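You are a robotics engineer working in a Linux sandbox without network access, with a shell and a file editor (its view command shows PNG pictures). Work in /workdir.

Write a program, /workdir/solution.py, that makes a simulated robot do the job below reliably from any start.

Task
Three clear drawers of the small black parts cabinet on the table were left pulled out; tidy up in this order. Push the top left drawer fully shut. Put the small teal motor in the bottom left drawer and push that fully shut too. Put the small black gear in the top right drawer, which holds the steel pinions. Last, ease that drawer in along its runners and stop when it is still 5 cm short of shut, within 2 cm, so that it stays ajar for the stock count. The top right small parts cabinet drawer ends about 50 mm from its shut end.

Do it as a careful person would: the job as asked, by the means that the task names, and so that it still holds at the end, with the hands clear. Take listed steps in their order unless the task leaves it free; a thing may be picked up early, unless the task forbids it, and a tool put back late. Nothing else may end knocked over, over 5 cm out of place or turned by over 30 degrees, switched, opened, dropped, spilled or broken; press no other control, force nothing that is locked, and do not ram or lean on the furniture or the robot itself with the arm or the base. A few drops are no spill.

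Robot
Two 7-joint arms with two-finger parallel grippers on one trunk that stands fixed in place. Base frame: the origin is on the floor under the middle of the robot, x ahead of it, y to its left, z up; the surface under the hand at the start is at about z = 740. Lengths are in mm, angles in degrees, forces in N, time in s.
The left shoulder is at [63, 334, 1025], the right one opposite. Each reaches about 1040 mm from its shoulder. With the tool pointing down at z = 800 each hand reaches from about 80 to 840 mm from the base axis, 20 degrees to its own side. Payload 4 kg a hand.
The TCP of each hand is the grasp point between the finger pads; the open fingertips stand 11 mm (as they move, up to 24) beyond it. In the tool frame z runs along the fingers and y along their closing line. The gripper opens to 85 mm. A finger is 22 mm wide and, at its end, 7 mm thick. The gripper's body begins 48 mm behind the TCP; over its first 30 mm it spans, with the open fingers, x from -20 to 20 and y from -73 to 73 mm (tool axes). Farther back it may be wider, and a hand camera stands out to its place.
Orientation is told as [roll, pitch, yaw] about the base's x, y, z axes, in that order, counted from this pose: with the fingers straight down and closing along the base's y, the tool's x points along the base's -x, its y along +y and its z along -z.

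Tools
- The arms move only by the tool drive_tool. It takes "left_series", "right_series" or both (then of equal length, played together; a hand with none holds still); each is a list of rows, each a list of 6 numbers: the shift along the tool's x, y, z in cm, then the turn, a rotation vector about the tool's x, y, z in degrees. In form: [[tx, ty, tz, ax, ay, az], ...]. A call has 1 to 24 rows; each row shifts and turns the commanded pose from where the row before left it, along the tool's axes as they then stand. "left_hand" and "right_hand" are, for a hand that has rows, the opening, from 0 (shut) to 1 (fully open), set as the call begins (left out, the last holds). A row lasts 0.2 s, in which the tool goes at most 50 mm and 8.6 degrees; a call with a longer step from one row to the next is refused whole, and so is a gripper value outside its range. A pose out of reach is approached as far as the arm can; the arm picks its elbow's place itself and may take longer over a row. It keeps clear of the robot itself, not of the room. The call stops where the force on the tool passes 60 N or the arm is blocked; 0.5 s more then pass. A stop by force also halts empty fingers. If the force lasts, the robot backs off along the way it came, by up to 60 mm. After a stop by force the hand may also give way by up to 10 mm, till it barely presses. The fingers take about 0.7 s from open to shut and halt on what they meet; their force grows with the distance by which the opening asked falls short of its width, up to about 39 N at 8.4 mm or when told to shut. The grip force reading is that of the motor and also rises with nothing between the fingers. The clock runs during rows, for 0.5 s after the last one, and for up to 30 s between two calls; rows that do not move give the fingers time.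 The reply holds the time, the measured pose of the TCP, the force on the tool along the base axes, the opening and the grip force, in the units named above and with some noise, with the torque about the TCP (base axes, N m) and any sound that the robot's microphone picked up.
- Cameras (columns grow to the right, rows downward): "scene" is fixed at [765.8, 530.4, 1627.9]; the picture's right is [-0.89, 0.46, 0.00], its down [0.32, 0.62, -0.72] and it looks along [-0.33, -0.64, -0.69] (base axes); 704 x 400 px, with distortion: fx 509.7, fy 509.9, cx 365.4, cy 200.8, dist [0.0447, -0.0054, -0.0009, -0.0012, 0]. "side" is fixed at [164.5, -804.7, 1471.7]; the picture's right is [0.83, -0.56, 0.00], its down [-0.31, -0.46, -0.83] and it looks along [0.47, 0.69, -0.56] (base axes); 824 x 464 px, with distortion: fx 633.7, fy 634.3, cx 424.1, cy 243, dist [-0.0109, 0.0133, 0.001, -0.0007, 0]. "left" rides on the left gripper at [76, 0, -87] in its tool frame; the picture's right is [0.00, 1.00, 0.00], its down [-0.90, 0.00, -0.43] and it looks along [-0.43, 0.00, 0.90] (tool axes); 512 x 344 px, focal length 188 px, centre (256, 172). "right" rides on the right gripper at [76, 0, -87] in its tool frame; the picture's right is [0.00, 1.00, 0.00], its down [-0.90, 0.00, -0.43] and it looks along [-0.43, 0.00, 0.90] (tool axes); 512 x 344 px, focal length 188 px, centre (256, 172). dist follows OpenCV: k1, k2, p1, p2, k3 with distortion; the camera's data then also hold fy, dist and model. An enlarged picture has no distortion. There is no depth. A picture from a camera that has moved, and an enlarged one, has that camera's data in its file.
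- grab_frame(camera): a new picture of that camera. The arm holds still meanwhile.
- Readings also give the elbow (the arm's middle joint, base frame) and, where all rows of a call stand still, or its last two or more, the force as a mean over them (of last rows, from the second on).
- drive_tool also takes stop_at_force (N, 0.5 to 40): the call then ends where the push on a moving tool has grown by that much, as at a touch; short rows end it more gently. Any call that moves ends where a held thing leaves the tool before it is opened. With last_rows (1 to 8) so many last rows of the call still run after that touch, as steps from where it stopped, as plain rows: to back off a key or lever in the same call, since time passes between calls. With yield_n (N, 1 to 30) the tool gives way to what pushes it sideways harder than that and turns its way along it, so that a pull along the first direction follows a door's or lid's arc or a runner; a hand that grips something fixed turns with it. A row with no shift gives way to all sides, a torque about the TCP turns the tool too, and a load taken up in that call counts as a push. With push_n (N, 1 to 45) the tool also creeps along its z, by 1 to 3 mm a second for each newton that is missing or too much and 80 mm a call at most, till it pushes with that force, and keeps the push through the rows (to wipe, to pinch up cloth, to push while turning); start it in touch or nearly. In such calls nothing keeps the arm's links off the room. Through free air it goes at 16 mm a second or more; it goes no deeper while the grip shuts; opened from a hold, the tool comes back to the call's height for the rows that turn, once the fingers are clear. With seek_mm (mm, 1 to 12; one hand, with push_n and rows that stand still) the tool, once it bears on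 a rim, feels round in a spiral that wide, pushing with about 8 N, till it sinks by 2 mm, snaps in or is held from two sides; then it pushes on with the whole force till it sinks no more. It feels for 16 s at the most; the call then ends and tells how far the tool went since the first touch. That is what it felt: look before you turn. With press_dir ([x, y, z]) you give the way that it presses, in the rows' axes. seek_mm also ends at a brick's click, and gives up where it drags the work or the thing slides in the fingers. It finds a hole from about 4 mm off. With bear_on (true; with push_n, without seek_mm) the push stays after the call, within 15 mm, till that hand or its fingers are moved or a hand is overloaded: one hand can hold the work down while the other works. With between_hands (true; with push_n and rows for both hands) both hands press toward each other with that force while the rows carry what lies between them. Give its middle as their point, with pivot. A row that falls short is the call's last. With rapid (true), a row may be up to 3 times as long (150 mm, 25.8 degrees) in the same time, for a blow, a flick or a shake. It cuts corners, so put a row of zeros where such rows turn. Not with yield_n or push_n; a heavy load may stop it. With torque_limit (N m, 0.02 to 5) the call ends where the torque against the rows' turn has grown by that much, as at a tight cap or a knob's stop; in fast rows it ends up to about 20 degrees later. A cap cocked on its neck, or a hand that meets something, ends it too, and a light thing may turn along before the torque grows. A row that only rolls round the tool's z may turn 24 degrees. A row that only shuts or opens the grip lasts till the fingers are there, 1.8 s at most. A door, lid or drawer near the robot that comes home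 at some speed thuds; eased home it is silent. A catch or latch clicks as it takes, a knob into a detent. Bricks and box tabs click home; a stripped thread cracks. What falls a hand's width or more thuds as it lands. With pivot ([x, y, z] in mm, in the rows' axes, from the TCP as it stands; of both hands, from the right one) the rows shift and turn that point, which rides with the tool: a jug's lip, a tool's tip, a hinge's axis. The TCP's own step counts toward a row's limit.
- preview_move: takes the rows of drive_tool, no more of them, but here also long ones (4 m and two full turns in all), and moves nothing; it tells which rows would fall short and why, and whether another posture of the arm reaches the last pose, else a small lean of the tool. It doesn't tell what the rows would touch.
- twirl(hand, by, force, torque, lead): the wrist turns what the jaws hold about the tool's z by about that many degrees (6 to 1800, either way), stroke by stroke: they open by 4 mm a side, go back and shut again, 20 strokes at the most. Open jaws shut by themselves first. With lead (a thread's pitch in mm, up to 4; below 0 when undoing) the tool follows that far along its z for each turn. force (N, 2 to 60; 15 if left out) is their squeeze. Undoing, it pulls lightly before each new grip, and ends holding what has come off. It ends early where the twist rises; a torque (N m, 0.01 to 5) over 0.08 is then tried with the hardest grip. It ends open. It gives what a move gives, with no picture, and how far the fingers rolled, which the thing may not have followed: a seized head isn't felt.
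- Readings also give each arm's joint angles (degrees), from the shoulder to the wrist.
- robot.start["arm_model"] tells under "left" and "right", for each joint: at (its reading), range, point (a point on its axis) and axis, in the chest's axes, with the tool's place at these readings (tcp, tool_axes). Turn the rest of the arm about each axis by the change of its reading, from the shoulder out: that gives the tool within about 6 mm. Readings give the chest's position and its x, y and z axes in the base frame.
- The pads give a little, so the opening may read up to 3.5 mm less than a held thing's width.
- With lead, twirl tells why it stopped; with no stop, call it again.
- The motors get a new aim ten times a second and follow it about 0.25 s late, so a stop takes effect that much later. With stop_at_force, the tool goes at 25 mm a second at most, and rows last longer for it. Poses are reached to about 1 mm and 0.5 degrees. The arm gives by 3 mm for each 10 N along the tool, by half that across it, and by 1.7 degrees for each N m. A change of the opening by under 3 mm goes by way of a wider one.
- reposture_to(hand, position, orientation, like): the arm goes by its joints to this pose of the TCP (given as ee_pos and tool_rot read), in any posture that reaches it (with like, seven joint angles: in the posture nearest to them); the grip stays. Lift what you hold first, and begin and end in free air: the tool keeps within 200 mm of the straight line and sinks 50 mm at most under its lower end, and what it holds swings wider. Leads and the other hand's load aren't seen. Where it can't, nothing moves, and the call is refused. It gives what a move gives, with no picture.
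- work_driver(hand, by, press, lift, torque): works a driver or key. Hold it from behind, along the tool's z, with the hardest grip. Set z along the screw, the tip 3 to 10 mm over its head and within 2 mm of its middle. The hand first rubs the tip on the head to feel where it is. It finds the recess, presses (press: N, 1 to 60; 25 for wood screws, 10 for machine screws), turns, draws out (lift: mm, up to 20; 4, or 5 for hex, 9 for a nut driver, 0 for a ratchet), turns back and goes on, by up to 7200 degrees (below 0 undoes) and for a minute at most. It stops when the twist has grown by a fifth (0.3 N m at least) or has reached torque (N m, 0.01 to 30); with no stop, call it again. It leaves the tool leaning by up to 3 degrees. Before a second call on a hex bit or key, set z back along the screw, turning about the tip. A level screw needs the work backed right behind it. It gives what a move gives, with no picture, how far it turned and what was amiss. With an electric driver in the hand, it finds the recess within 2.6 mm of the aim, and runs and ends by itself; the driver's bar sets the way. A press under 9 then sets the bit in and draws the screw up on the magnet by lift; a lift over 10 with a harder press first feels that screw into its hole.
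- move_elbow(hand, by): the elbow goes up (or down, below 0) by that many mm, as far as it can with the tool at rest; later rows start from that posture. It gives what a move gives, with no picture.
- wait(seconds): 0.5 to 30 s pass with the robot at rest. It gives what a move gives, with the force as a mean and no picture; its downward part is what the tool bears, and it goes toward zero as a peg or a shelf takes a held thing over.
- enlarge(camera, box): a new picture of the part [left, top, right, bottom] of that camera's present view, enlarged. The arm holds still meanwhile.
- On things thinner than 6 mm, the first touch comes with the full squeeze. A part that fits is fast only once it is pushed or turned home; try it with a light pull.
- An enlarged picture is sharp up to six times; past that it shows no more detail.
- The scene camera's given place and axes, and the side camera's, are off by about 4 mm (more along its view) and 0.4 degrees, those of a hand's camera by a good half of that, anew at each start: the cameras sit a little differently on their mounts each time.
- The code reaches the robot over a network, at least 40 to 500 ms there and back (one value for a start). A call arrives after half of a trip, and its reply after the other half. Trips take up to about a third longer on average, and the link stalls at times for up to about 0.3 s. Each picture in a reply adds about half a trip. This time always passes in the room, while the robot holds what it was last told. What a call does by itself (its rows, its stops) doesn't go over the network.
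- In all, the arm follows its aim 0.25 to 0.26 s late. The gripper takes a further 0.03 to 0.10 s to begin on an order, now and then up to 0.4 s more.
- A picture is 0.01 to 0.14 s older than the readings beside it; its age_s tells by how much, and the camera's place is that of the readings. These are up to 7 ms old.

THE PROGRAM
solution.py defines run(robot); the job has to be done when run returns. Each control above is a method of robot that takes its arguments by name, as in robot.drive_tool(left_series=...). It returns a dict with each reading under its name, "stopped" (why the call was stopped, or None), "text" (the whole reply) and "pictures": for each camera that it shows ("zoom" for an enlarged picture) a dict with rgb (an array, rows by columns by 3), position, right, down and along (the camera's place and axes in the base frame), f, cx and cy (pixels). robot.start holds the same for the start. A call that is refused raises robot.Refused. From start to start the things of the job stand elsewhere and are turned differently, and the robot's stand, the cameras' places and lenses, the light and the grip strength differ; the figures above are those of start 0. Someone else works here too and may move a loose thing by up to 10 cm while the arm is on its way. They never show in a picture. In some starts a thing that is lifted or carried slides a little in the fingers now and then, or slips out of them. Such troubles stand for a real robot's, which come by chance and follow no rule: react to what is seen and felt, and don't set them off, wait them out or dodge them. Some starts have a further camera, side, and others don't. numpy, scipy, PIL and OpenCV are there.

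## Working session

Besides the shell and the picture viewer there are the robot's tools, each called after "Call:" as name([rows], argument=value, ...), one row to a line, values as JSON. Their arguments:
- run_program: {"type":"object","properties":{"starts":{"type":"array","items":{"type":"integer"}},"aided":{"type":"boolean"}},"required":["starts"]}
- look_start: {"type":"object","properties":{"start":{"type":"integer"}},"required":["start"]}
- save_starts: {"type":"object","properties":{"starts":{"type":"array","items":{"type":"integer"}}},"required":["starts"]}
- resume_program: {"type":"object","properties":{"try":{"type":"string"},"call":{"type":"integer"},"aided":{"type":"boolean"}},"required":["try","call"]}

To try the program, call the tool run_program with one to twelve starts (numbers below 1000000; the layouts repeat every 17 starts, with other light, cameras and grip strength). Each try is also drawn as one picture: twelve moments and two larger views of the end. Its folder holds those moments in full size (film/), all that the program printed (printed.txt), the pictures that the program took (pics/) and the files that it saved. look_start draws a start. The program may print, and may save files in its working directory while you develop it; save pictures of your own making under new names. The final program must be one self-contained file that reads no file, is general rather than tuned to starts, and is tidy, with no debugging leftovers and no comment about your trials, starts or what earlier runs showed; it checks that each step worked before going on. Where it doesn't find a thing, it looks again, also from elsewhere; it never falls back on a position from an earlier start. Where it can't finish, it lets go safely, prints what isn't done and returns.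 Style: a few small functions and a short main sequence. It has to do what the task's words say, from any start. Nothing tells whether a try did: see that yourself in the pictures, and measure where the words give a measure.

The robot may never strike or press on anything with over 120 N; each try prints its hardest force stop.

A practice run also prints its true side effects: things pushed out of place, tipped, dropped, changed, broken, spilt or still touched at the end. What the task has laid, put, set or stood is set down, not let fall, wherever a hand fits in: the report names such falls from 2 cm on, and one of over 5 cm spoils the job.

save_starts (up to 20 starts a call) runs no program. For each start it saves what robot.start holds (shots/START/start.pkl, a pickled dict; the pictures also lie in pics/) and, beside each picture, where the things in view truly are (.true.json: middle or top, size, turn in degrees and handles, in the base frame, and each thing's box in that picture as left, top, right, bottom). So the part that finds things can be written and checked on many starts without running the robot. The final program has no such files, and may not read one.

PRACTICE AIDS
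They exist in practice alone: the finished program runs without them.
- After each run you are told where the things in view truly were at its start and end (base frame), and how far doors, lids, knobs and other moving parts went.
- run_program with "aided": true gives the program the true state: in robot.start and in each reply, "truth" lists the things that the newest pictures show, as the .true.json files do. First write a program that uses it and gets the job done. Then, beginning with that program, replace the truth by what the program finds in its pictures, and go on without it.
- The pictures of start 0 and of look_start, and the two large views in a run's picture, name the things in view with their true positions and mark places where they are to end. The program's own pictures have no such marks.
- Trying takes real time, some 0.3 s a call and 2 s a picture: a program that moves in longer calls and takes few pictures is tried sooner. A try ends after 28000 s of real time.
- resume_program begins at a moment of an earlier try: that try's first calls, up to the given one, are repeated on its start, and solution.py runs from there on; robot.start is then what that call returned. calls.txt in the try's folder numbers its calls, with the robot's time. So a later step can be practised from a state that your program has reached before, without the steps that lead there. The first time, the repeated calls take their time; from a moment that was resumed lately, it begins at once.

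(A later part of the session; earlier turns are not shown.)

View /workdir/v/m_scene0.jpg

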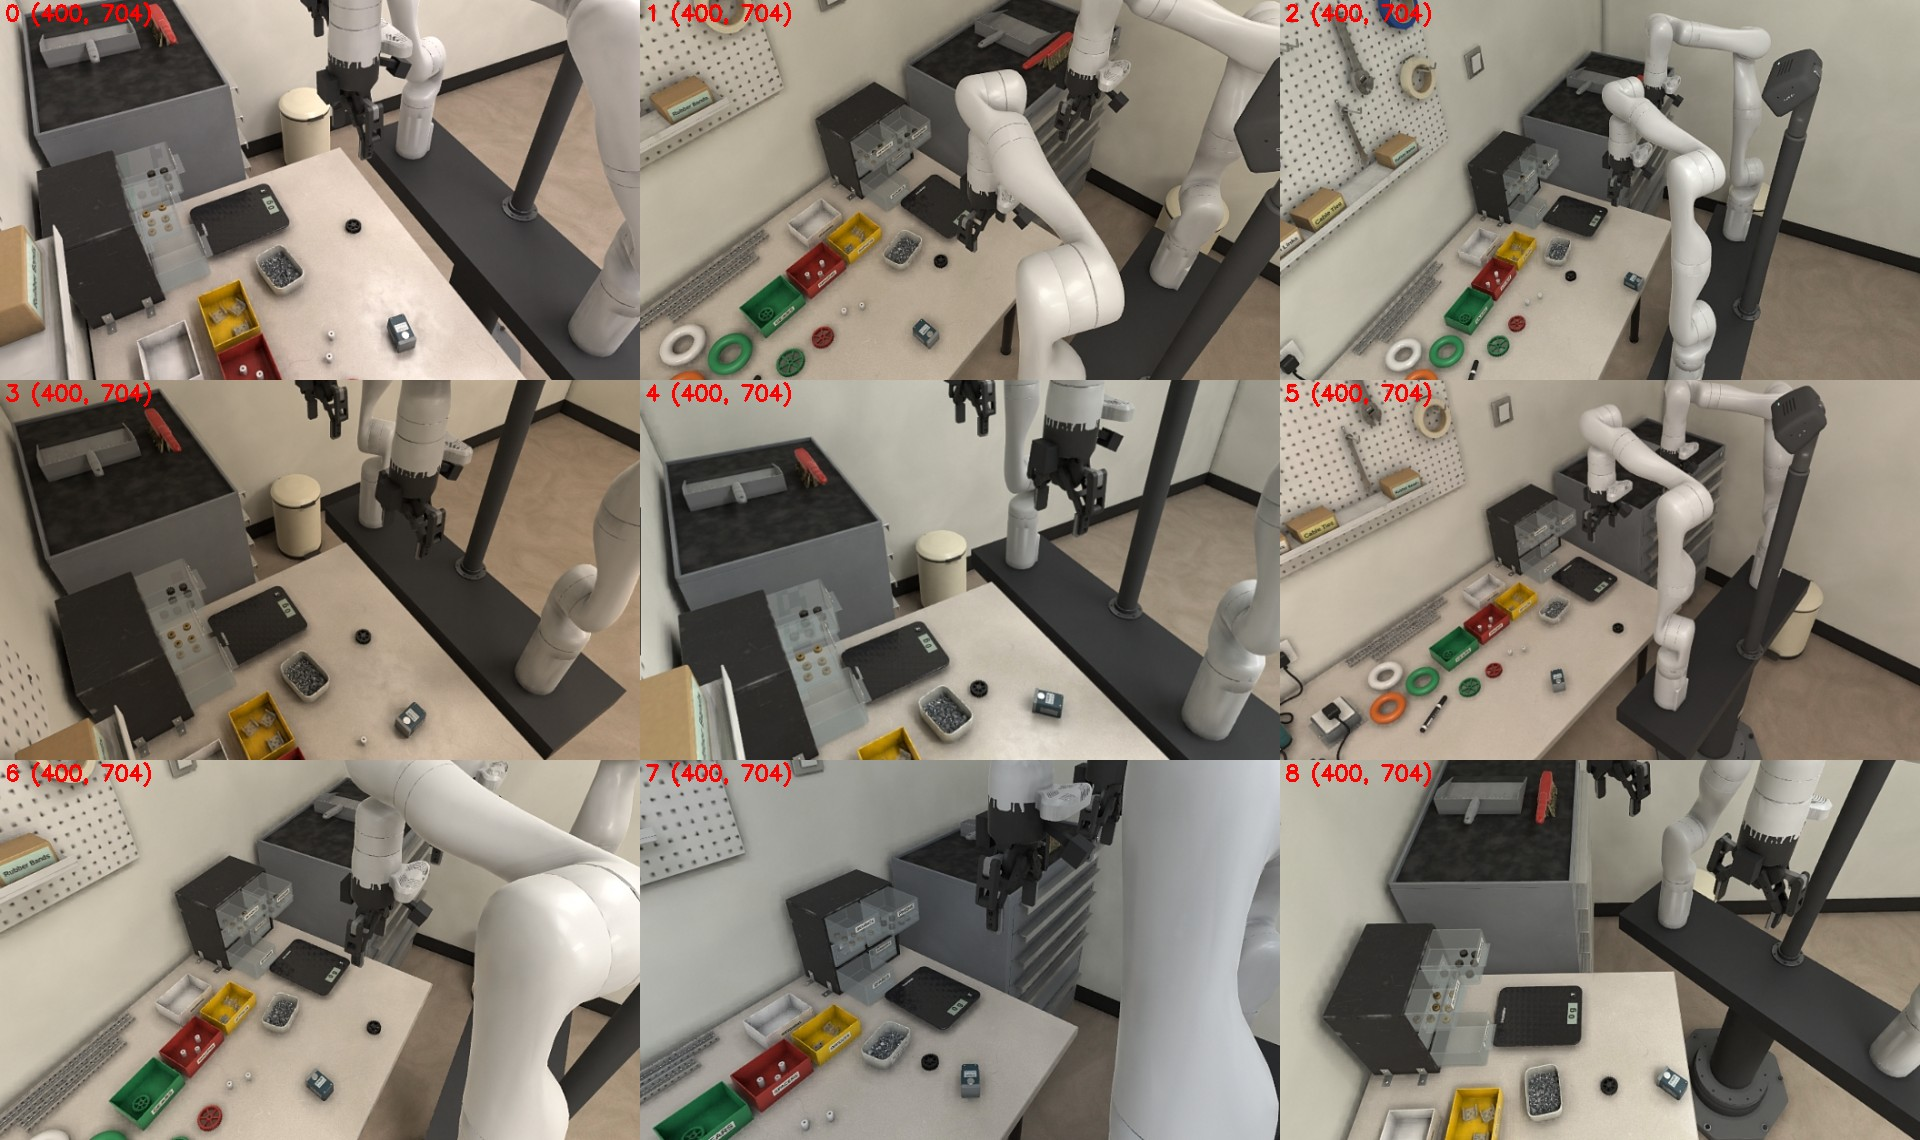

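View /workdir/v/m_scene1.jpg

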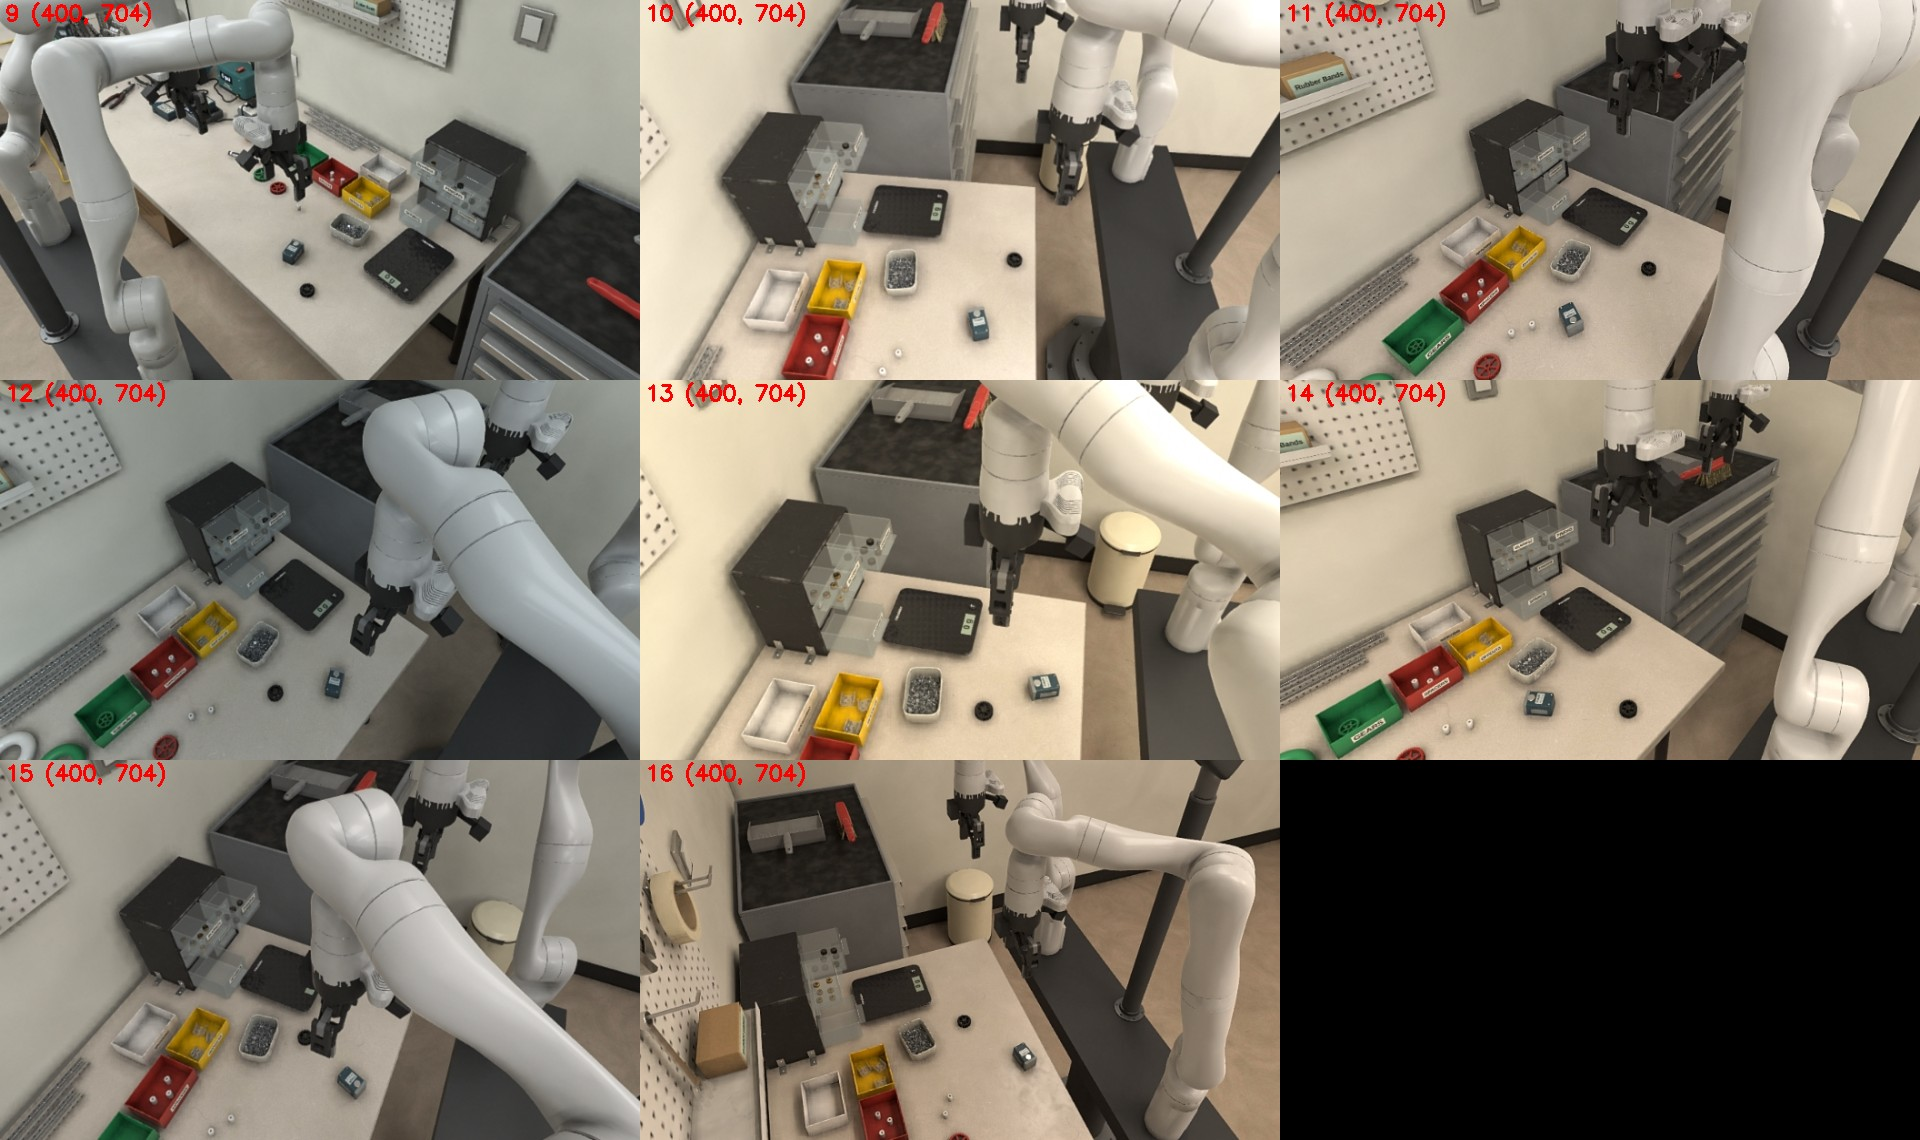

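View /workdir/v/m_side0.jpg

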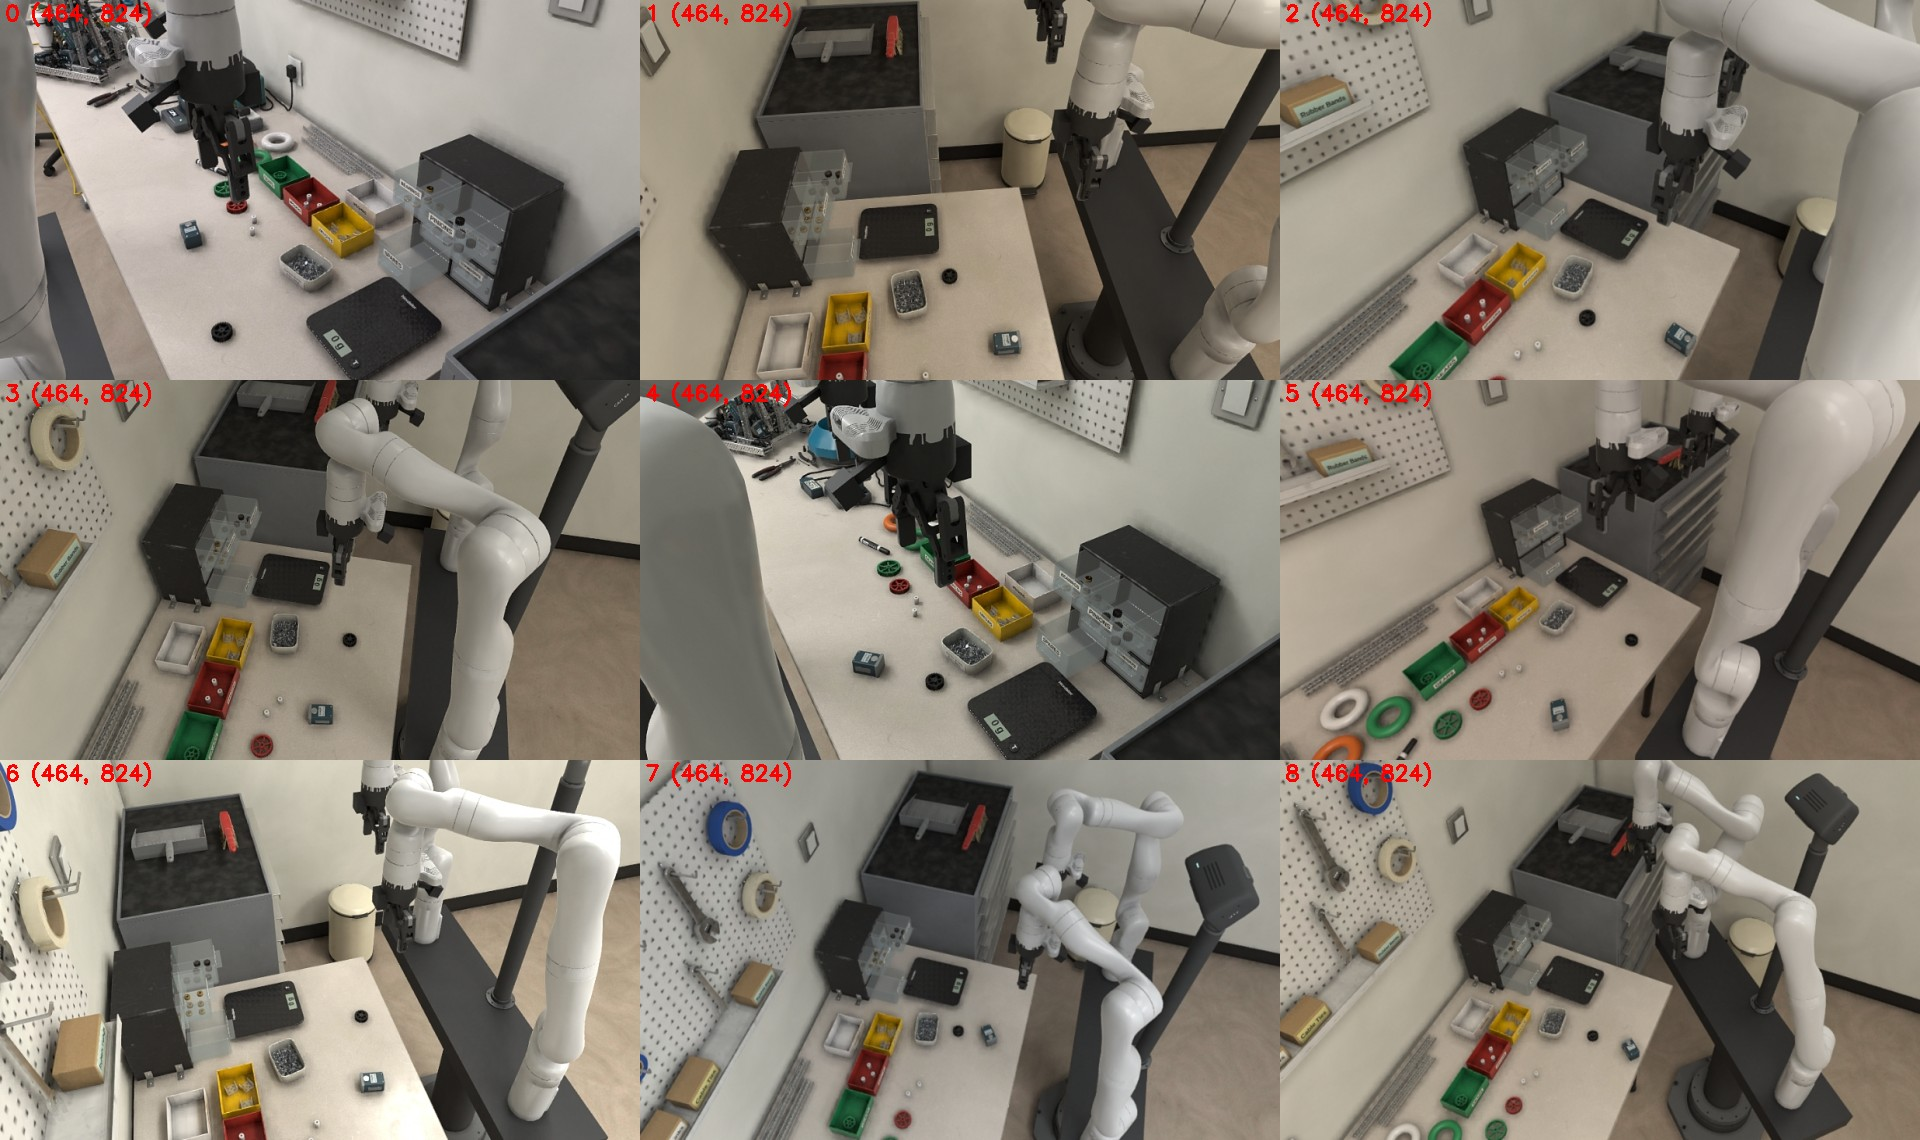

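View /workdir/v/m_left0.jpg

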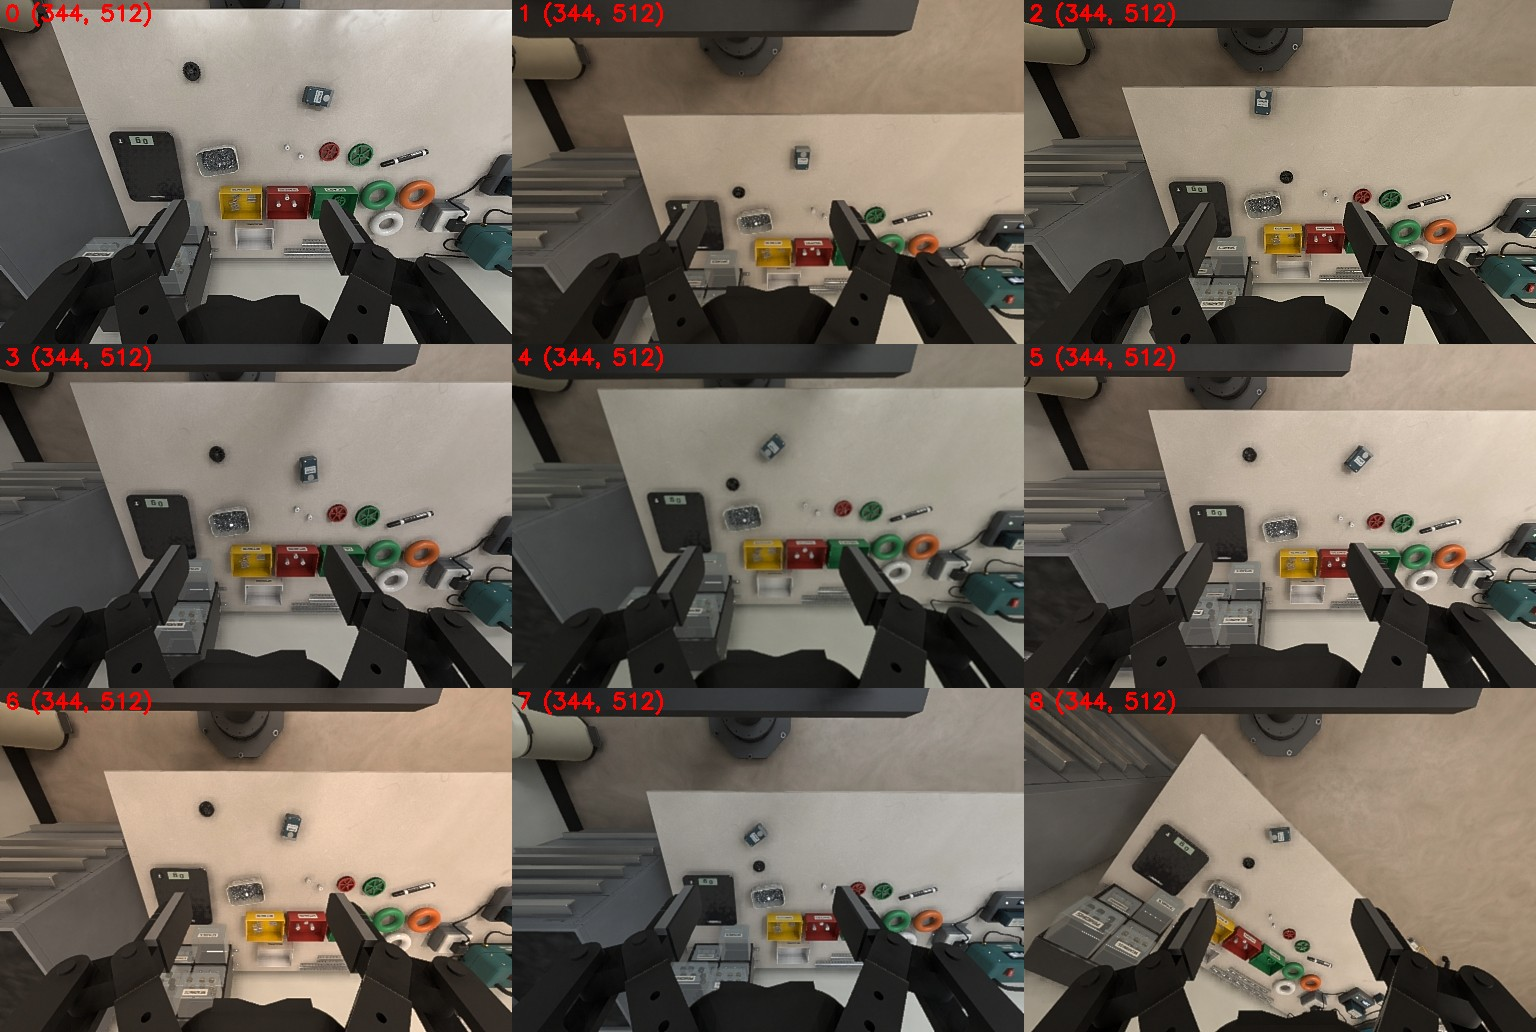

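```bash
cd /workdir; cat > solution.py <<'E'
import numpy as np, cv2, inspect
def run(robot):
    print([a for a in dir(robot) if not a.startswith('_')])
    print(robot.start.keys())
    for cam,box in (('side',[470,150,740,400]),('side',[480,190,660,300]),('side',[470,260,650,390]),('scene',[30,130,250,350]),('side',[130,0,370,260]),('scene',[310,0,470,180]),('side',[215,255,280,320]),('side',[255,380,320,435]),('scene',[410,320,475,385])):
        r=robot.enlarge(camera=cam,box=box)
        print(r['text'])
        print({k:(v if k!='rgb' else v.shape) for k,v in r['pictures']['zoom'].items()})
    r=robot.enlarge(camera='right',box=[200,220,320,310])
    print({k:(v if k!='rgb' else v.shape) for k,v in r['pictures']['zoom'].items()})
    r=robot.grab_frame(camera='right'); print(r.keys(), r['text'])
    r=robot.drive_tool(right_series=[[0,0,0,0,0,0]]*3,right_hand=0.0); print(r.keys(), r['text'], r['pictures'].keys())
    r=robot.preview_move(right_series=[[-60,0,30,0,0,0],[-30,0,0,0,0,0]]); print(r)
    r=robot.preview_move(right_series=[[-10,0,10,0,0,0]]); print(r)
    r=robot.enlarge(camera='side',box=[130,0,370,260])
E
```

```text
(no output)
```

Call:
run_program(starts=[0], aided=true)

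```text
start 0: the program ran to its end; ended at 3 s after 15 calls; force stops 0; side effects: none; picture: runs/002_start0/film.png
truly, at the start (base frame, mm): top left small parts cabinet drawer middle [820.0, -223.0, 925.0], slid to 80.0 (shut 0.0, open 117.0); spare motor middle [415.0, 153.0, 756.0], turned -9.0 degrees; bottom left small parts cabinet drawer inside top [791.0, -223.0, 752.0], turned -90.0 degrees; bottom left small parts cabinet drawer middle [790.0, -223.0, 770.0], slid to 110.0 (shut 0.0, open 117.0); small spur gear middle [361.0, -146.0, 746.0], turned -40.0 degrees; top right small parts cabinet drawer inside top [791.0, -337.0, 906.0], turned -90.0 degrees; top right small parts cabinet drawer middle [790.0, -337.0, 925.0], slid to 110.0 (shut 0.0, open 117.0); nylon spacer middle [545.0, 90.0, 749.0], turned -90.0 degrees; screw tub middle [580.0, -100.0, 758.0], turned -80.0 degrees; parts scale tare button middle [524.0, -355.0, 759.0], slid to -0.0 (shut 0.0, open 2.0); nylon spacer middle [570.0, 130.0, 749.0], turned -90.0 degrees; bearing bush middle [775.0, -193.0, 910.0], turned -159.0 degrees
truly, at the end (base frame, mm): top left small parts cabinet drawer middle [820.0, -223.0, 925.0], slid to 80.0 (shut 0.0, open 117.0); spare motor middle [415.0, 153.0, 756.0], turned -9.0 degrees; bottom left small parts cabinet drawer inside top [791.0, -223.0, 752.0], turned -90.0 degrees; bottom left small parts cabinet drawer middle [790.0, -223.0, 770.0], slid to 110.0 (shut 0.0, open 117.0); small spur gear middle [361.0, -146.0, 746.0], turned -40.0 degrees; top right small parts cabinet drawer inside top [791.0, -337.0, 906.0], turned -90.0 degrees; top right small parts cabinet drawer middle [790.0, -337.0, 925.0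], slid to 110.0 (shut 0.0, open 117.0); nylon spacer middle [545.0, 90.0, 749.0], turned -90.0 degrees; screw tub middle [580.0, -100.0, 758.0], turned -80.0 degrees; parts scale tare button middle [524.0, -355.0, 759.0], slid to -0.0 (shut 0.0, open 2.0); nylon spacer middle [570.0, 130.0, 749.0], turned -90.0 degrees; bearing bush middle [775.0, -193.0, 910.0], turned -159.0 degrees
truly, parts that move: top left small parts cabinet drawer slides from 0 (shut) to 117 (open) mm: 80 at the start, 80 to 80 on the way, 80 at the end; bottom left small parts cabinet drawer slides from 0 (shut) to 117 (open) mm: 110 at the start, 110 to 110 on the way, 110 at the end; top right small parts cabinet drawer slides from 0 (shut) to 117 (open) mm: 110 at the start, 110 to 110 on the way, 110 at the end; parts scale tare button slides from 0 (shut) to 2 (open) mm: -0 at the start, -0 to -0 on the way, -0 at the end
le tare button', 'centre': [524.0, -355.0, 759.0], 'handles': [[524.0, -355.0, 761.0]], 'moves': 'slides', 'axis': [0.0, 0.0, -1.0], 'now': -0.0, 'shut_open': [0.0, 2.0]}, {'name': 'nylon spacer', 'centre': [570.0, 130.0, 749.0], 'size': [13.0, 13.0, 19.0], 'yaw': -90.0, 'tilt': 0, 'foot_top_z': [740.0, 759.0]}, {'name': 'bearing bush', 'centre': [775.0, -193.0, 910.0], 'size': [16.0, 16.0, 7.0], 'yaw': -159.0, 'tilt': 0, 'foot_top_z': [906.0, 913.0]}], 'pictures': {}}
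{'stopped': None, 'text': 'every row is in reach', 'every row is in reach': '', 'truth': [{'name': 'top left small parts cabinet drawer', 'centre': [820.0, -223.0, 925.0], 'handles': [[742.0, -223.0, 941.0]], 'moves': 'slides', 'axis': [-1.0, 0.0, 0.0], 'now': 80.0, 'shut_open': [0.0, 117.0]}, {'name': 'spare motor', 'centre': [415.0, 153.0, 756.0], 'size': [39.0, 62.0, 33.0], 'yaw': -9.0, 'tilt': 0, 'foot_top_z': [740.0, 773.0]}, {'name': 'bottom left small parts cabinet drawer inside', 'top': [791.0, -223.0, 752.0], 'size': [100.0, 135.0], 'yaw': -90.0}, {'name': 'bottom left small parts cabinet drawer', 'centre': [790.0, -223.0, 770.0], 'handles': [[712.0, -223.0, 786.0]], 'moves': 'slides', 'axis': [-1.0, 0.0, 0.0], 'now': 110.0, 'shut_open': [0.0, 117.0]}, {'name': 'small spur gear', 'centre': [361.0, -146.0, 746.0], 'size': [40.0, 39.0, 13.0], 'yaw': -40.0, 'tilt': 0, 'foot_top_z': [740.0, 753.0]}, {'name': 'top right small parts cabinet drawer inside', 'top': [791.0, -337.0, 906.0], 'size': [100.0, 135.0], 'yaw': -90.0}, {'name': 'top right small parts cabinet drawer', 'centre': [790.0, -337.0, 925.0], 'handles': [[712.0, -337.0, 941.0]], 'moves': 'slides', 'axis': [-1.0, 0.0, 0.0], 'now': 110.0, 'shut_open': [0.0, 117.0]}, {'name': 'nylon spacer', 'centre': [545.0, 90.0, 749.0], 'size': [13.0, 13.0, 19.0], 'yaw': -90.0, 'tilt': 0, 'foot_top_z': [740.0, 759.0]}, {'name': 'screw tub', 'centre': [580.0, -100.0, 758.0], 'size': [110.0, 76.0, 36.0], 'yaw': -80.0, 'tilt': 0, 'foot_top_z': [740.0, 776.0]}, {'name': 'parts scale tare button', 'centre': [524.0, -355.0, 759.0], 'handles': [[524.0, -355.0, 761.0]], 'moves': 'slides', 'axis': [0.0, 0.0, -1.0], 'now': -0.0, 'shut_open': [0.0, 2.0]}, {'name': 'nylon spacer', 'centre': [570.0, 130.0, 749.0], 'size': [13.0, 13.0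, 19.0], 'yaw': -90.0, 'tilt': 0, 'foot_top_z': [740.0, 759.0]}, {'name': 'bearing bush', 'centre': [775.0, -193.0, 910.0], 'size': [16.0, 16.0, 7.0], 'yaw': -159.0, 'tilt': 0, 'foot_top_z': [906.0, 913.0]}], 'pictures': {}}
```

```bash
cd /workdir; ls -R runs | head -60; cut -c1-500 runs/002_start0/printed.txt | grep -v "^left_\|^right_\|^chest" | head -70; cat runs/002_start0/calls.txt | cut -c1-200
```

```text
runs:
002_start0

runs/002_start0:
calls.txt
film
film.png
pics
printed.txt
solution.py

runs/002_start0/film:
00_0s.png
01_0s.png
02_0s.png
03_0s.png
04_0s.png
05_0s.png
06_3s.png
07_3s.png
08_3s.png
09_3s.png
10_3s.png
11_3s.png

runs/002_start0/pics:
000_left.json
000_left.png
000_right.json
000_right.png
000_scene.json
000_scene.png
000_side.json
000_side.png
001_zoom.json
001_zoom.png
002_zoom.json
002_zoom.png
003_zoom.json
003_zoom.png
004_zoom.json
004_zoom.png
005_zoom.json
005_zoom.png
006_zoom.json
006_zoom.png
007_zoom.json
007_zoom.png
008_zoom.json
008_zoom.png
009_zoom.json
009_zoom.png
010_zoom.json
010_zoom.png
011_right.json
011_right.png
015_zoom.json
015_zoom.png
['Refused', 'start']
dict_keys(['stopped', 'text', 'time_s', 'left_ee_pos', 'left_tool_rot', 'left_ft_force', 'left_torque', 'left_finger_gap', 'left_gripper_force', 'left_joint angles', 'left_elbow', 'right_ee_pos', 'right_tool_rot', 'right_ft_force', 'right_torque', 'right_finger_gap', 'right_gripper_force', 'right_joint angles', 'right_elbow', 'chest position', 'chest axes', 'truth', 'pictures', 'arm_model'])
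1.84 times; it has an f, cx and cy of its own
{'position': array([ 164.5, -804.7, 1471.7]), 'right': array([ 0.829 , -0.5592,  0.    ]), 'down': array([-0.3107, -0.4606, -0.8314]), 'along': array([ 0.465 ,  0.6893, -0.5556]), 'f': 1163.7, 'cx': 78.6, 'cy': 171.4, 'age_s': 0.094, 'rgb': (460, 824, 3)}
4.18 times; it has an f, cx and cy of its own
{'position': array([ 164.5, -804.7, 1471.7]), 'right': array([ 0.829 , -0.5592,  0.    ]), 'down': array([-0.3107, -0.4606, -0.8314]), 'along': array([ 0.465 ,  0.6893, -0.5556]), 'f': 2647.0, 'cx': -198.7, 'cy': 221.9, 'age_s': 0.071, 'rgb': (460, 824, 3)}
3.54 times; it has an f, cx and cy of its own
{'position': array([ 164.5, -804.7, 1471.7]), 'right': array([ 0.829 , -0.5592,  0.    ]), 'down': array([-0.3107, -0.4606, -0.8314]), 'along': array([ 0.465 ,  0.6893, -0.5556]), 'f': 2240.9, 'cx': -69.5, 'cy': -59.8, 'age_s': 0.094, 'rgb': (460, 824, 3)}
1.81 times; it has an f, cx and cy of its own
{'position': array([ 765.8,  530.4, 1627.9]), 'right': array([-0.8895,  0.4569,  0.    ]), 'down': array([ 0.3168,  0.6167, -0.7207]), 'along': array([-0.3293, -0.6411, -0.6933]), 'f': 924.3, 'cx': 652.1, 'cy': 127.7, 'age_s': 0.06, 'rgb': (397, 704, 3)}
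1.77 times; it has an f, cx and cy of its own
{'position': array([ 164.5, -804.7, 1471.7]), 'right': array([ 0.829 , -0.5592,  0.    ]), 'down': array([-0.3107, -0.4606, -0.8314]), 'along': array([ 0.465 ,  0.6893, -0.5556]), 'f': 1118.6, 'cx': 719.7, 'cy': 429.9, 'age_s': 0.103, 'rgb': (460, 824, 3)}
2.22 times; it has an f, cx and cy of its own
{'position': array([ 765.8,  530.4, 1627.9]), 'right': array([-0.8895,  0.4569,  0.    ]), 'down': array([ 0.3168,  0.6167, -0.7207]), 'along': array([-0.3293, -0.6411, -0.6933]), 'f': 1133.4, 'cx': 297.3, 'cy': 442.9, 'age_s': 0.059, 'rgb': (397, 704, 3)}
7.07 times; it has an f, cx and cy of its own
{'position': array([ 164.5, -804.7, 1471.7]), 'right': array([ 0.829 , -0.5592,  0.    ]), 'down': array([-0.3107, -0.4606, -0.8314]), 'along': array([ 0.465 ,  0.6893, -0.5556]), 'f': 4481.9, 'cx': 1661.0, 'cy': -84.2, 'age_s': 0.092, 'rgb': (460, 824, 3)}
8.37 times; it has an f, cx and cy of its own
{'position': array([ 164.5, -804.7, 1471.7]), 'right': array([ 0.829 , -0.5592,  0.    ]), 'down': array([-0.3107, -0.4606, -0.8314]), 'along': array([ 0.465 ,  0.6893, -0.5556]), 'f': 5306.3, 'cx': 1555.6, 'cy': -1146.0, 'age_s': 0.058, 'rgb': (460, 824, 3)}
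6.15 times; it has an f, cx and cy of its own
{'position': array([ 765.8,  530.4, 1627.9]), 'right': array([-0.8895,  0.4569,  0.    ]), 'down': array([ 0.3168,  0.6167, -0.7207]), 'along': array([-0.3293, -0.6411, -0.6933]), 'f': 3136.0, 'cx': -121.1, 'cy': -730.8, 'age_s': 0.081, 'rgb': (397, 704, 3)}
{'position': array([ 274.8, -297.7, 1246.5]), 'right': array([-9.0e-04,  1.0e+00, -1.3e-03]), 'down': array([0.9028, 0.0014, 0.4301]), 'along': array([ 4.301e-01, -7.000e-04, -9.028e-01]), 'f': 718.9, 'cx': 240.7, 'cy': -183.5, 'age_s': 0.028, 'rgb': (344, 512, 3)}
dict_keys(['stopped', 'text', 'taken', 'truth', 'pictures']) taken
dict_keys(['stopped', 'text', 'time_s', 'left_ee_pos', 'left_tool_rot', 'left_ft_force', 'left_mean force', 'left_torque', 'left_finger_gap', 'left_gripper_force', 'left_joint angles', 'left_elbow', 'right_ee_pos', 'right_tool_rot', 'right_ft_force', 'right_mean force', 'right_torque', 'right_finger_gap', 'right_gripper_force', 'right_joint angles', 'right_elbow', "right joints allow a turn about the tool's z of", 'chest position', 'chest axes', 'truth', 'pictures']) time_s: 3.0
right joints allow a turn about the tool's z of: [340.0, -60.0]
{'stopped': None, 'text': 'right hand would fall short: row 1, 2 (row 1: joint 1 at its end (1 is at the shoulder); short by 224.0 mm and 0.0 degrees; no clear posture reaches the last pose from here)', 'right hand would fall short': 'row 1, 2 (row 1: joint 1 at its end (1 is at the shoulder); short by 224.0 mm and 0.0 degrees; no clear posture reaches the last pose from here)', 'truth': [{'name': 'top left small parts cabinet drawer', 'centre': [820.0, -223.0, 925.0], 'handles': [[742.0, -223.0
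{'stopped': None, 'text': 'every row is in reach', 'every row is in reach': '', 'truth': [{'name': 'top left small parts cabinet drawer', 'centre': [820.0, -223.0, 925.0], 'handles': [[742.0, -223.0, 941.0]], 'moves': 'slides', 'axis': [-1.0, 0.0, 0.0], 'now': 80.0, 'shut_open': [0.0, 117.0]}, {'name': 'spare motor', 'centre': [415.0, 153.0, 756.0], 'size': [39.0, 62.0, 33.0], 'yaw': -9.0, 'tilt': 0, 'foot_top_z': [740.0, 773.0]}, {'name': 'bottom left small parts cabinet drawer inside', 'top': 
1 0.1 s enlarge
2 0.2 s enlarge
3 0.3 s enlarge
4 0.4 s enlarge
5 0.5 s enlarge
6 0.6 s enlarge
7 0.7 s enlarge
8 0.8 s enlarge
9 0.9 s enlarge
10 1.0 s enlarge
11 1.1 s grab_frame
12 3.0 s drive_tool
13 3.1 s preview_move
14 3.2 s preview_move
15 3.2 s enlarge
```

```bash
cd /workdir; cat > tile.py <<'E'
import sys,cv2,numpy as np
# tile.py out cols width files...
out,nc,w=sys.argv[1],int(sys.argv[2]),int(sys.argv[3]); fs=sys.argv[4:]
ims=[]
for f in fs:
    im=cv2.imread(f); h=int(im.shape[0]*w/im.shape[1])
    im=cv2.resize(im,(w,h),interpolation=cv2.INTER_AREA if w<im.shape[1] else cv2.INTER_CUBIC)
    cv2.putText(im,'/'.join(f.split('/')[-3::2])[-28:],(3,14),0,0.45,(0,0,255),1); ims.append(im)
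H=max(i.shape[0] for i in ims)
ims=[np.pad(i,((0,H-i.shape[0]),(0,0),(0,0))) for i in ims]
while len(ims)%nc: ims.append(ims[0]*0)
cv2.imwrite(out,np.vstack([np.hstack(ims[r:r+nc]) for r in range(0,len(ims),nc)]),[1,90])
E
p=runs/002_start0/pics; python3 tile.py v/a.jpg 2 824 $p/00[1-6]_zoom.png;  python3 tile.py v/b.jpg 2 600 $p/00[7-9]_zoom.png $p/010_zoom.png
```

```text
(no output)
```

View /workdir/v/a.jpg

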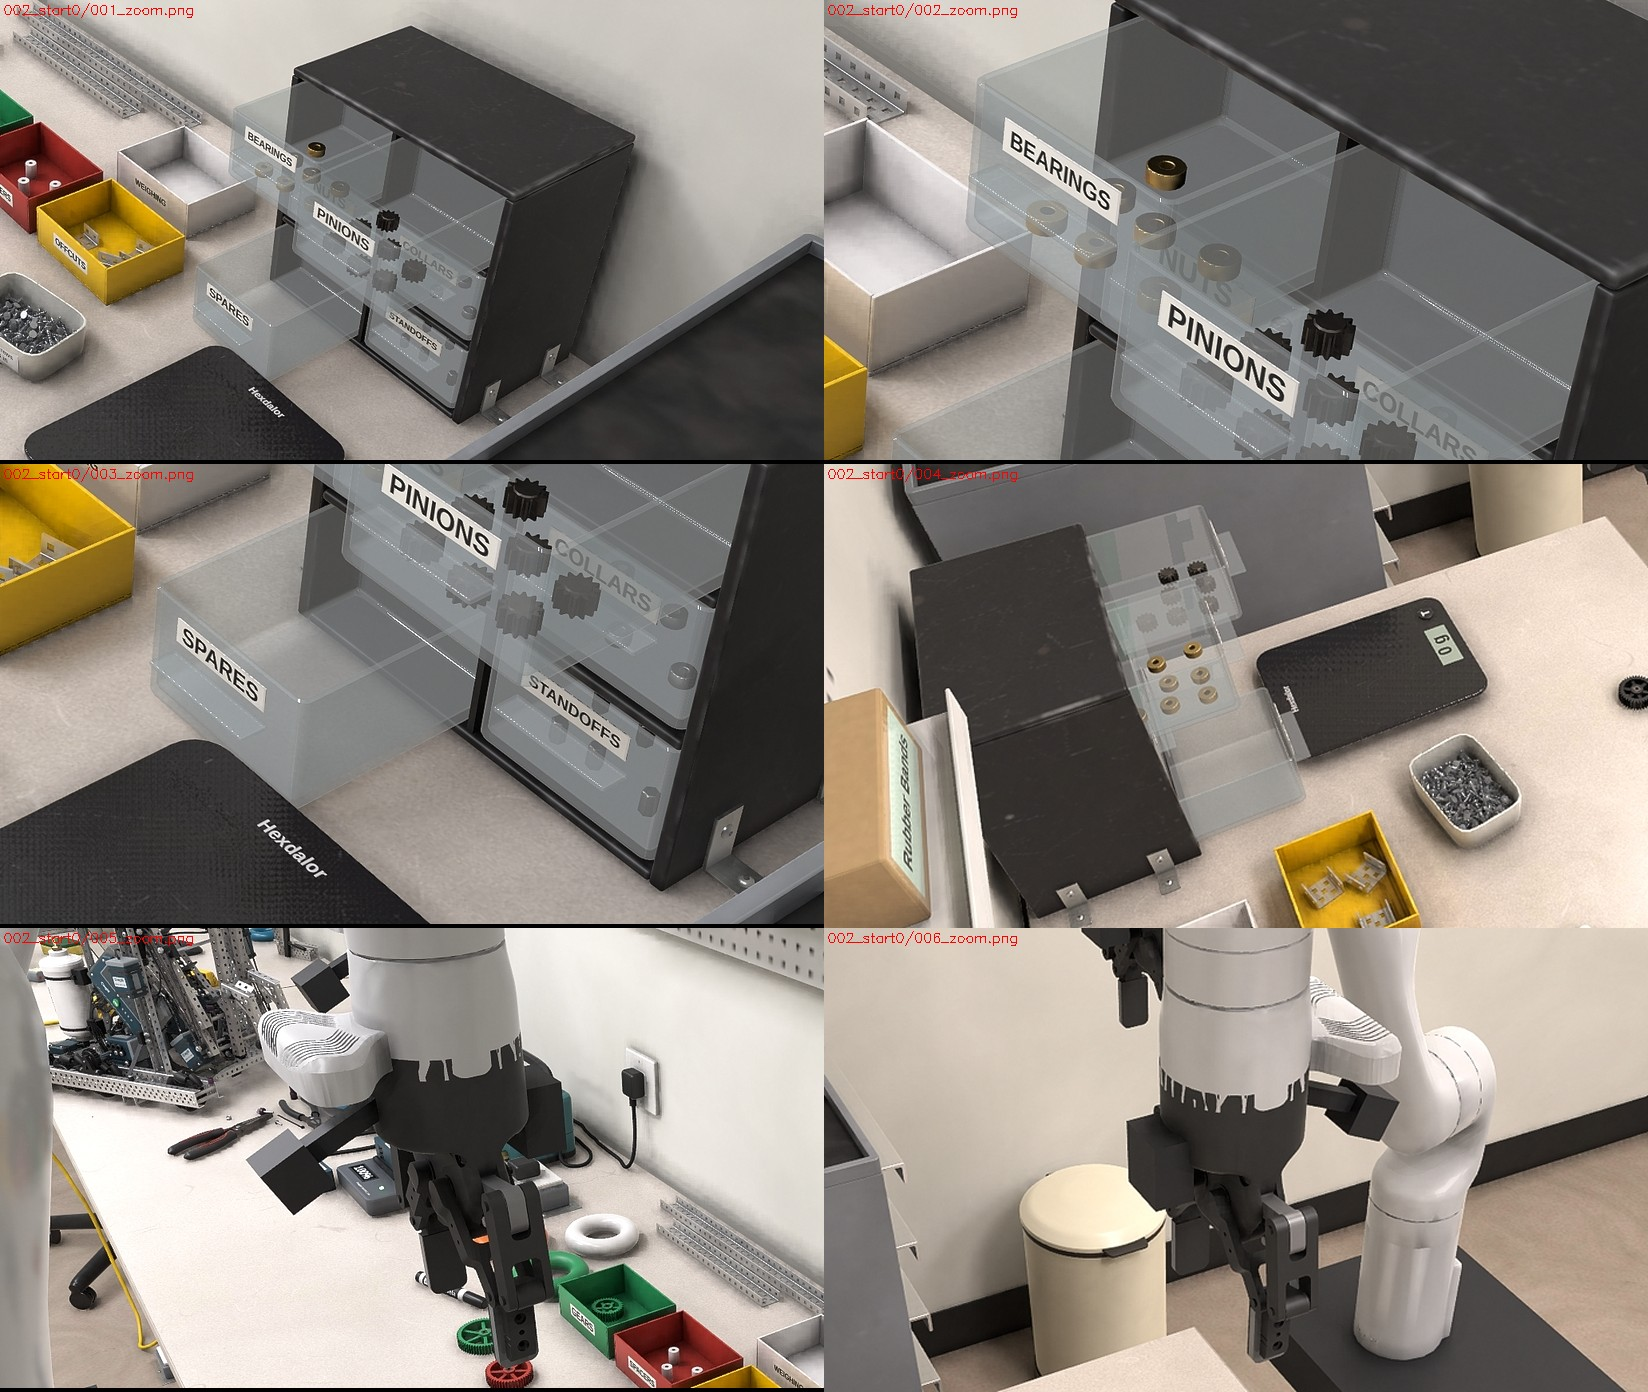

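View /workdir/v/b.jpg

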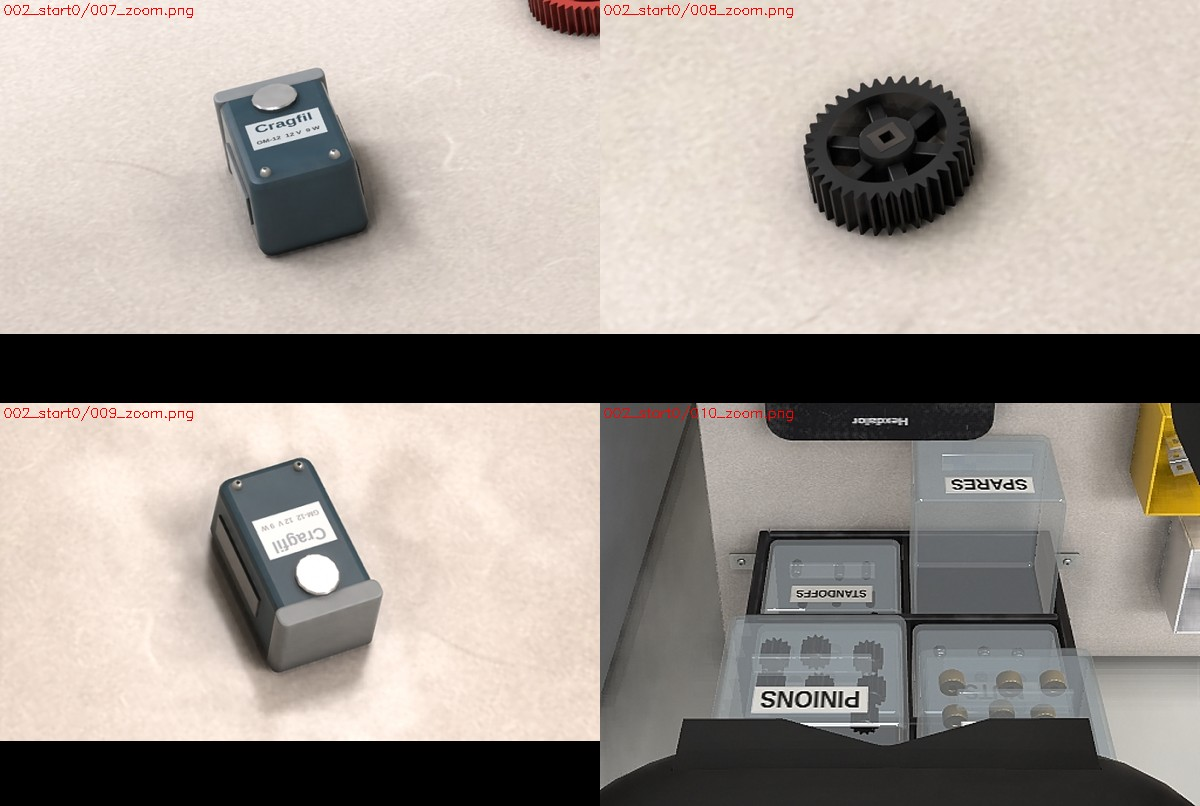

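```bash
cd /workdir; cat > lib0.py <<'E'
import numpy as np, cv2
from scipy.spatial.transform import Rotation as Rot
DOWN=np.diag([-1.,1,-1])
def ori(yaw=0,tilt=0,spin=0):
    return Rot.from_euler('z',yaw,degrees=True).as_matrix()@Rot.from_euler('y',-tilt,degrees=True).as_matrix()@DOWN@Rot.from_euler('z',spin,degrees=True).as_matrix()
class B:
    def __init__(s,robot): s.r=robot; s.last=robot.start
    def pose(s,h): return np.array(s.last[h+'_ee_pos']),Rot.from_euler('xyz',s.last[h+'_tool_rot'],degrees=True).as_matrix()@DOWN
    def go(s,h,p,R=None,step=45,turn=8,grip=None,**kw):
        p0,R0=s.pose(h); R=R0 if R is None else R; p=np.array(p,float)
        rv=Rot.from_matrix(R0.T@R).as_rotvec(degrees=True)
        n=max(1,int(np.ceil(max(np.linalg.norm(p-p0)/step,np.linalg.norm(rv)/turn))))
        rows=[list((R0@Rot.from_rotvec(rv*i/n,degrees=True).as_matrix()).T@(p-p0)/n/10)+list(rv/n) for i in range(n)]
        rows=[[float(x) for x in r] for r in rows]
        if grip is not None: kw[h+'_hand']=grip
        for i in range(0,n,24):
            s.last=s.r.drive_tool(**{h+'_series':rows[i:i+24]},**kw)
            if s.last['stopped']: break
        q,Q=s.pose(h)
        print(h,'go',p.round(1),'->',q,'rot err %.1f'%np.degrees(Rot.from_matrix(Q.T@R).magnitude()),s.last['stopped'],s.last[h+'_ft_force'],s.last[h+'_finger_gap'],s.last[h+'_joint angles'],'t',s.last['time_s'])
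        return s.last
    def grip(s,h,g,n=4):
        s.last=s.r.drive_tool(**{h+'_series':[[0]*6]*n,h+'_hand':g}); print('grip',g,s.last[h+'_finger_gap'],s.last[h+'_gripper_force'])
    def zoom(s,cam,pic,P,rad):
        d=np.array(P)-pic['position']; z=d@pic['along']; u=pic['cx']+pic['f']*(d@pic['right'])/z; v=pic['cy']+pic['f']*(d@pic['down'])/z; r=pic['f']*rad/z
        H,W=pic['rgb'].shape[:2]
        box=[int(max(0,u-r*1.49)),int(max(0,v-r)),int(min(W,u+r*1.49)),int(min(H,v+r))]
        return s.r.enlarge(camera=cam,box=box)['pictures']['zoom']
    def pic(s,cam): return s.r.grab_frame(camera=cam)['pictures'][cam]
E
cat lib0.py > solution.py; cat >> solution.py <<'E'
def run(robot):
    b=B(robot)
    # one hand seen by the other
    b.go('left',[460,60,1100],ori(90,0,0))
    b.go('right',[460,-330,1130],ori(90,65,0))
    for g in (1.0,0.55,0.46,0.0):
        b.grip('left',g)
        p=b.pic('right'); b.zoom('right',p,[460,60,1150],90)
    b.go('left',[460,60,1100],ori(0,0,0),grip=0.46)
    p=b.pic('right'); b.zoom('right',p,[460,60,1150],90); b.zoom('right',p,[460,60,1220],150)
    b.go('left',[460,200,1150],ori(0,0,0))
    b.go('right',[400,-300,1130],ori(0,30,0))
    for P,R in (([560,-280,1000],ori(0,50)),([560,-280,880],ori(0,60)),([760,-280,1120],ori(0,15))):
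        b.go('right',P,R)
        p=b.pic('right')
        for T in ([740,-337,935],[760,-223,935],[730,-223,785],[830,-337,800]): b.zoom('right',p,T,60)
        b.zoom('right',p,[800,-280,860],170)
        if P[2]==880: b.go('right',[560,-280,1100],ori(0,30))
E
```

```text
(no output)
```

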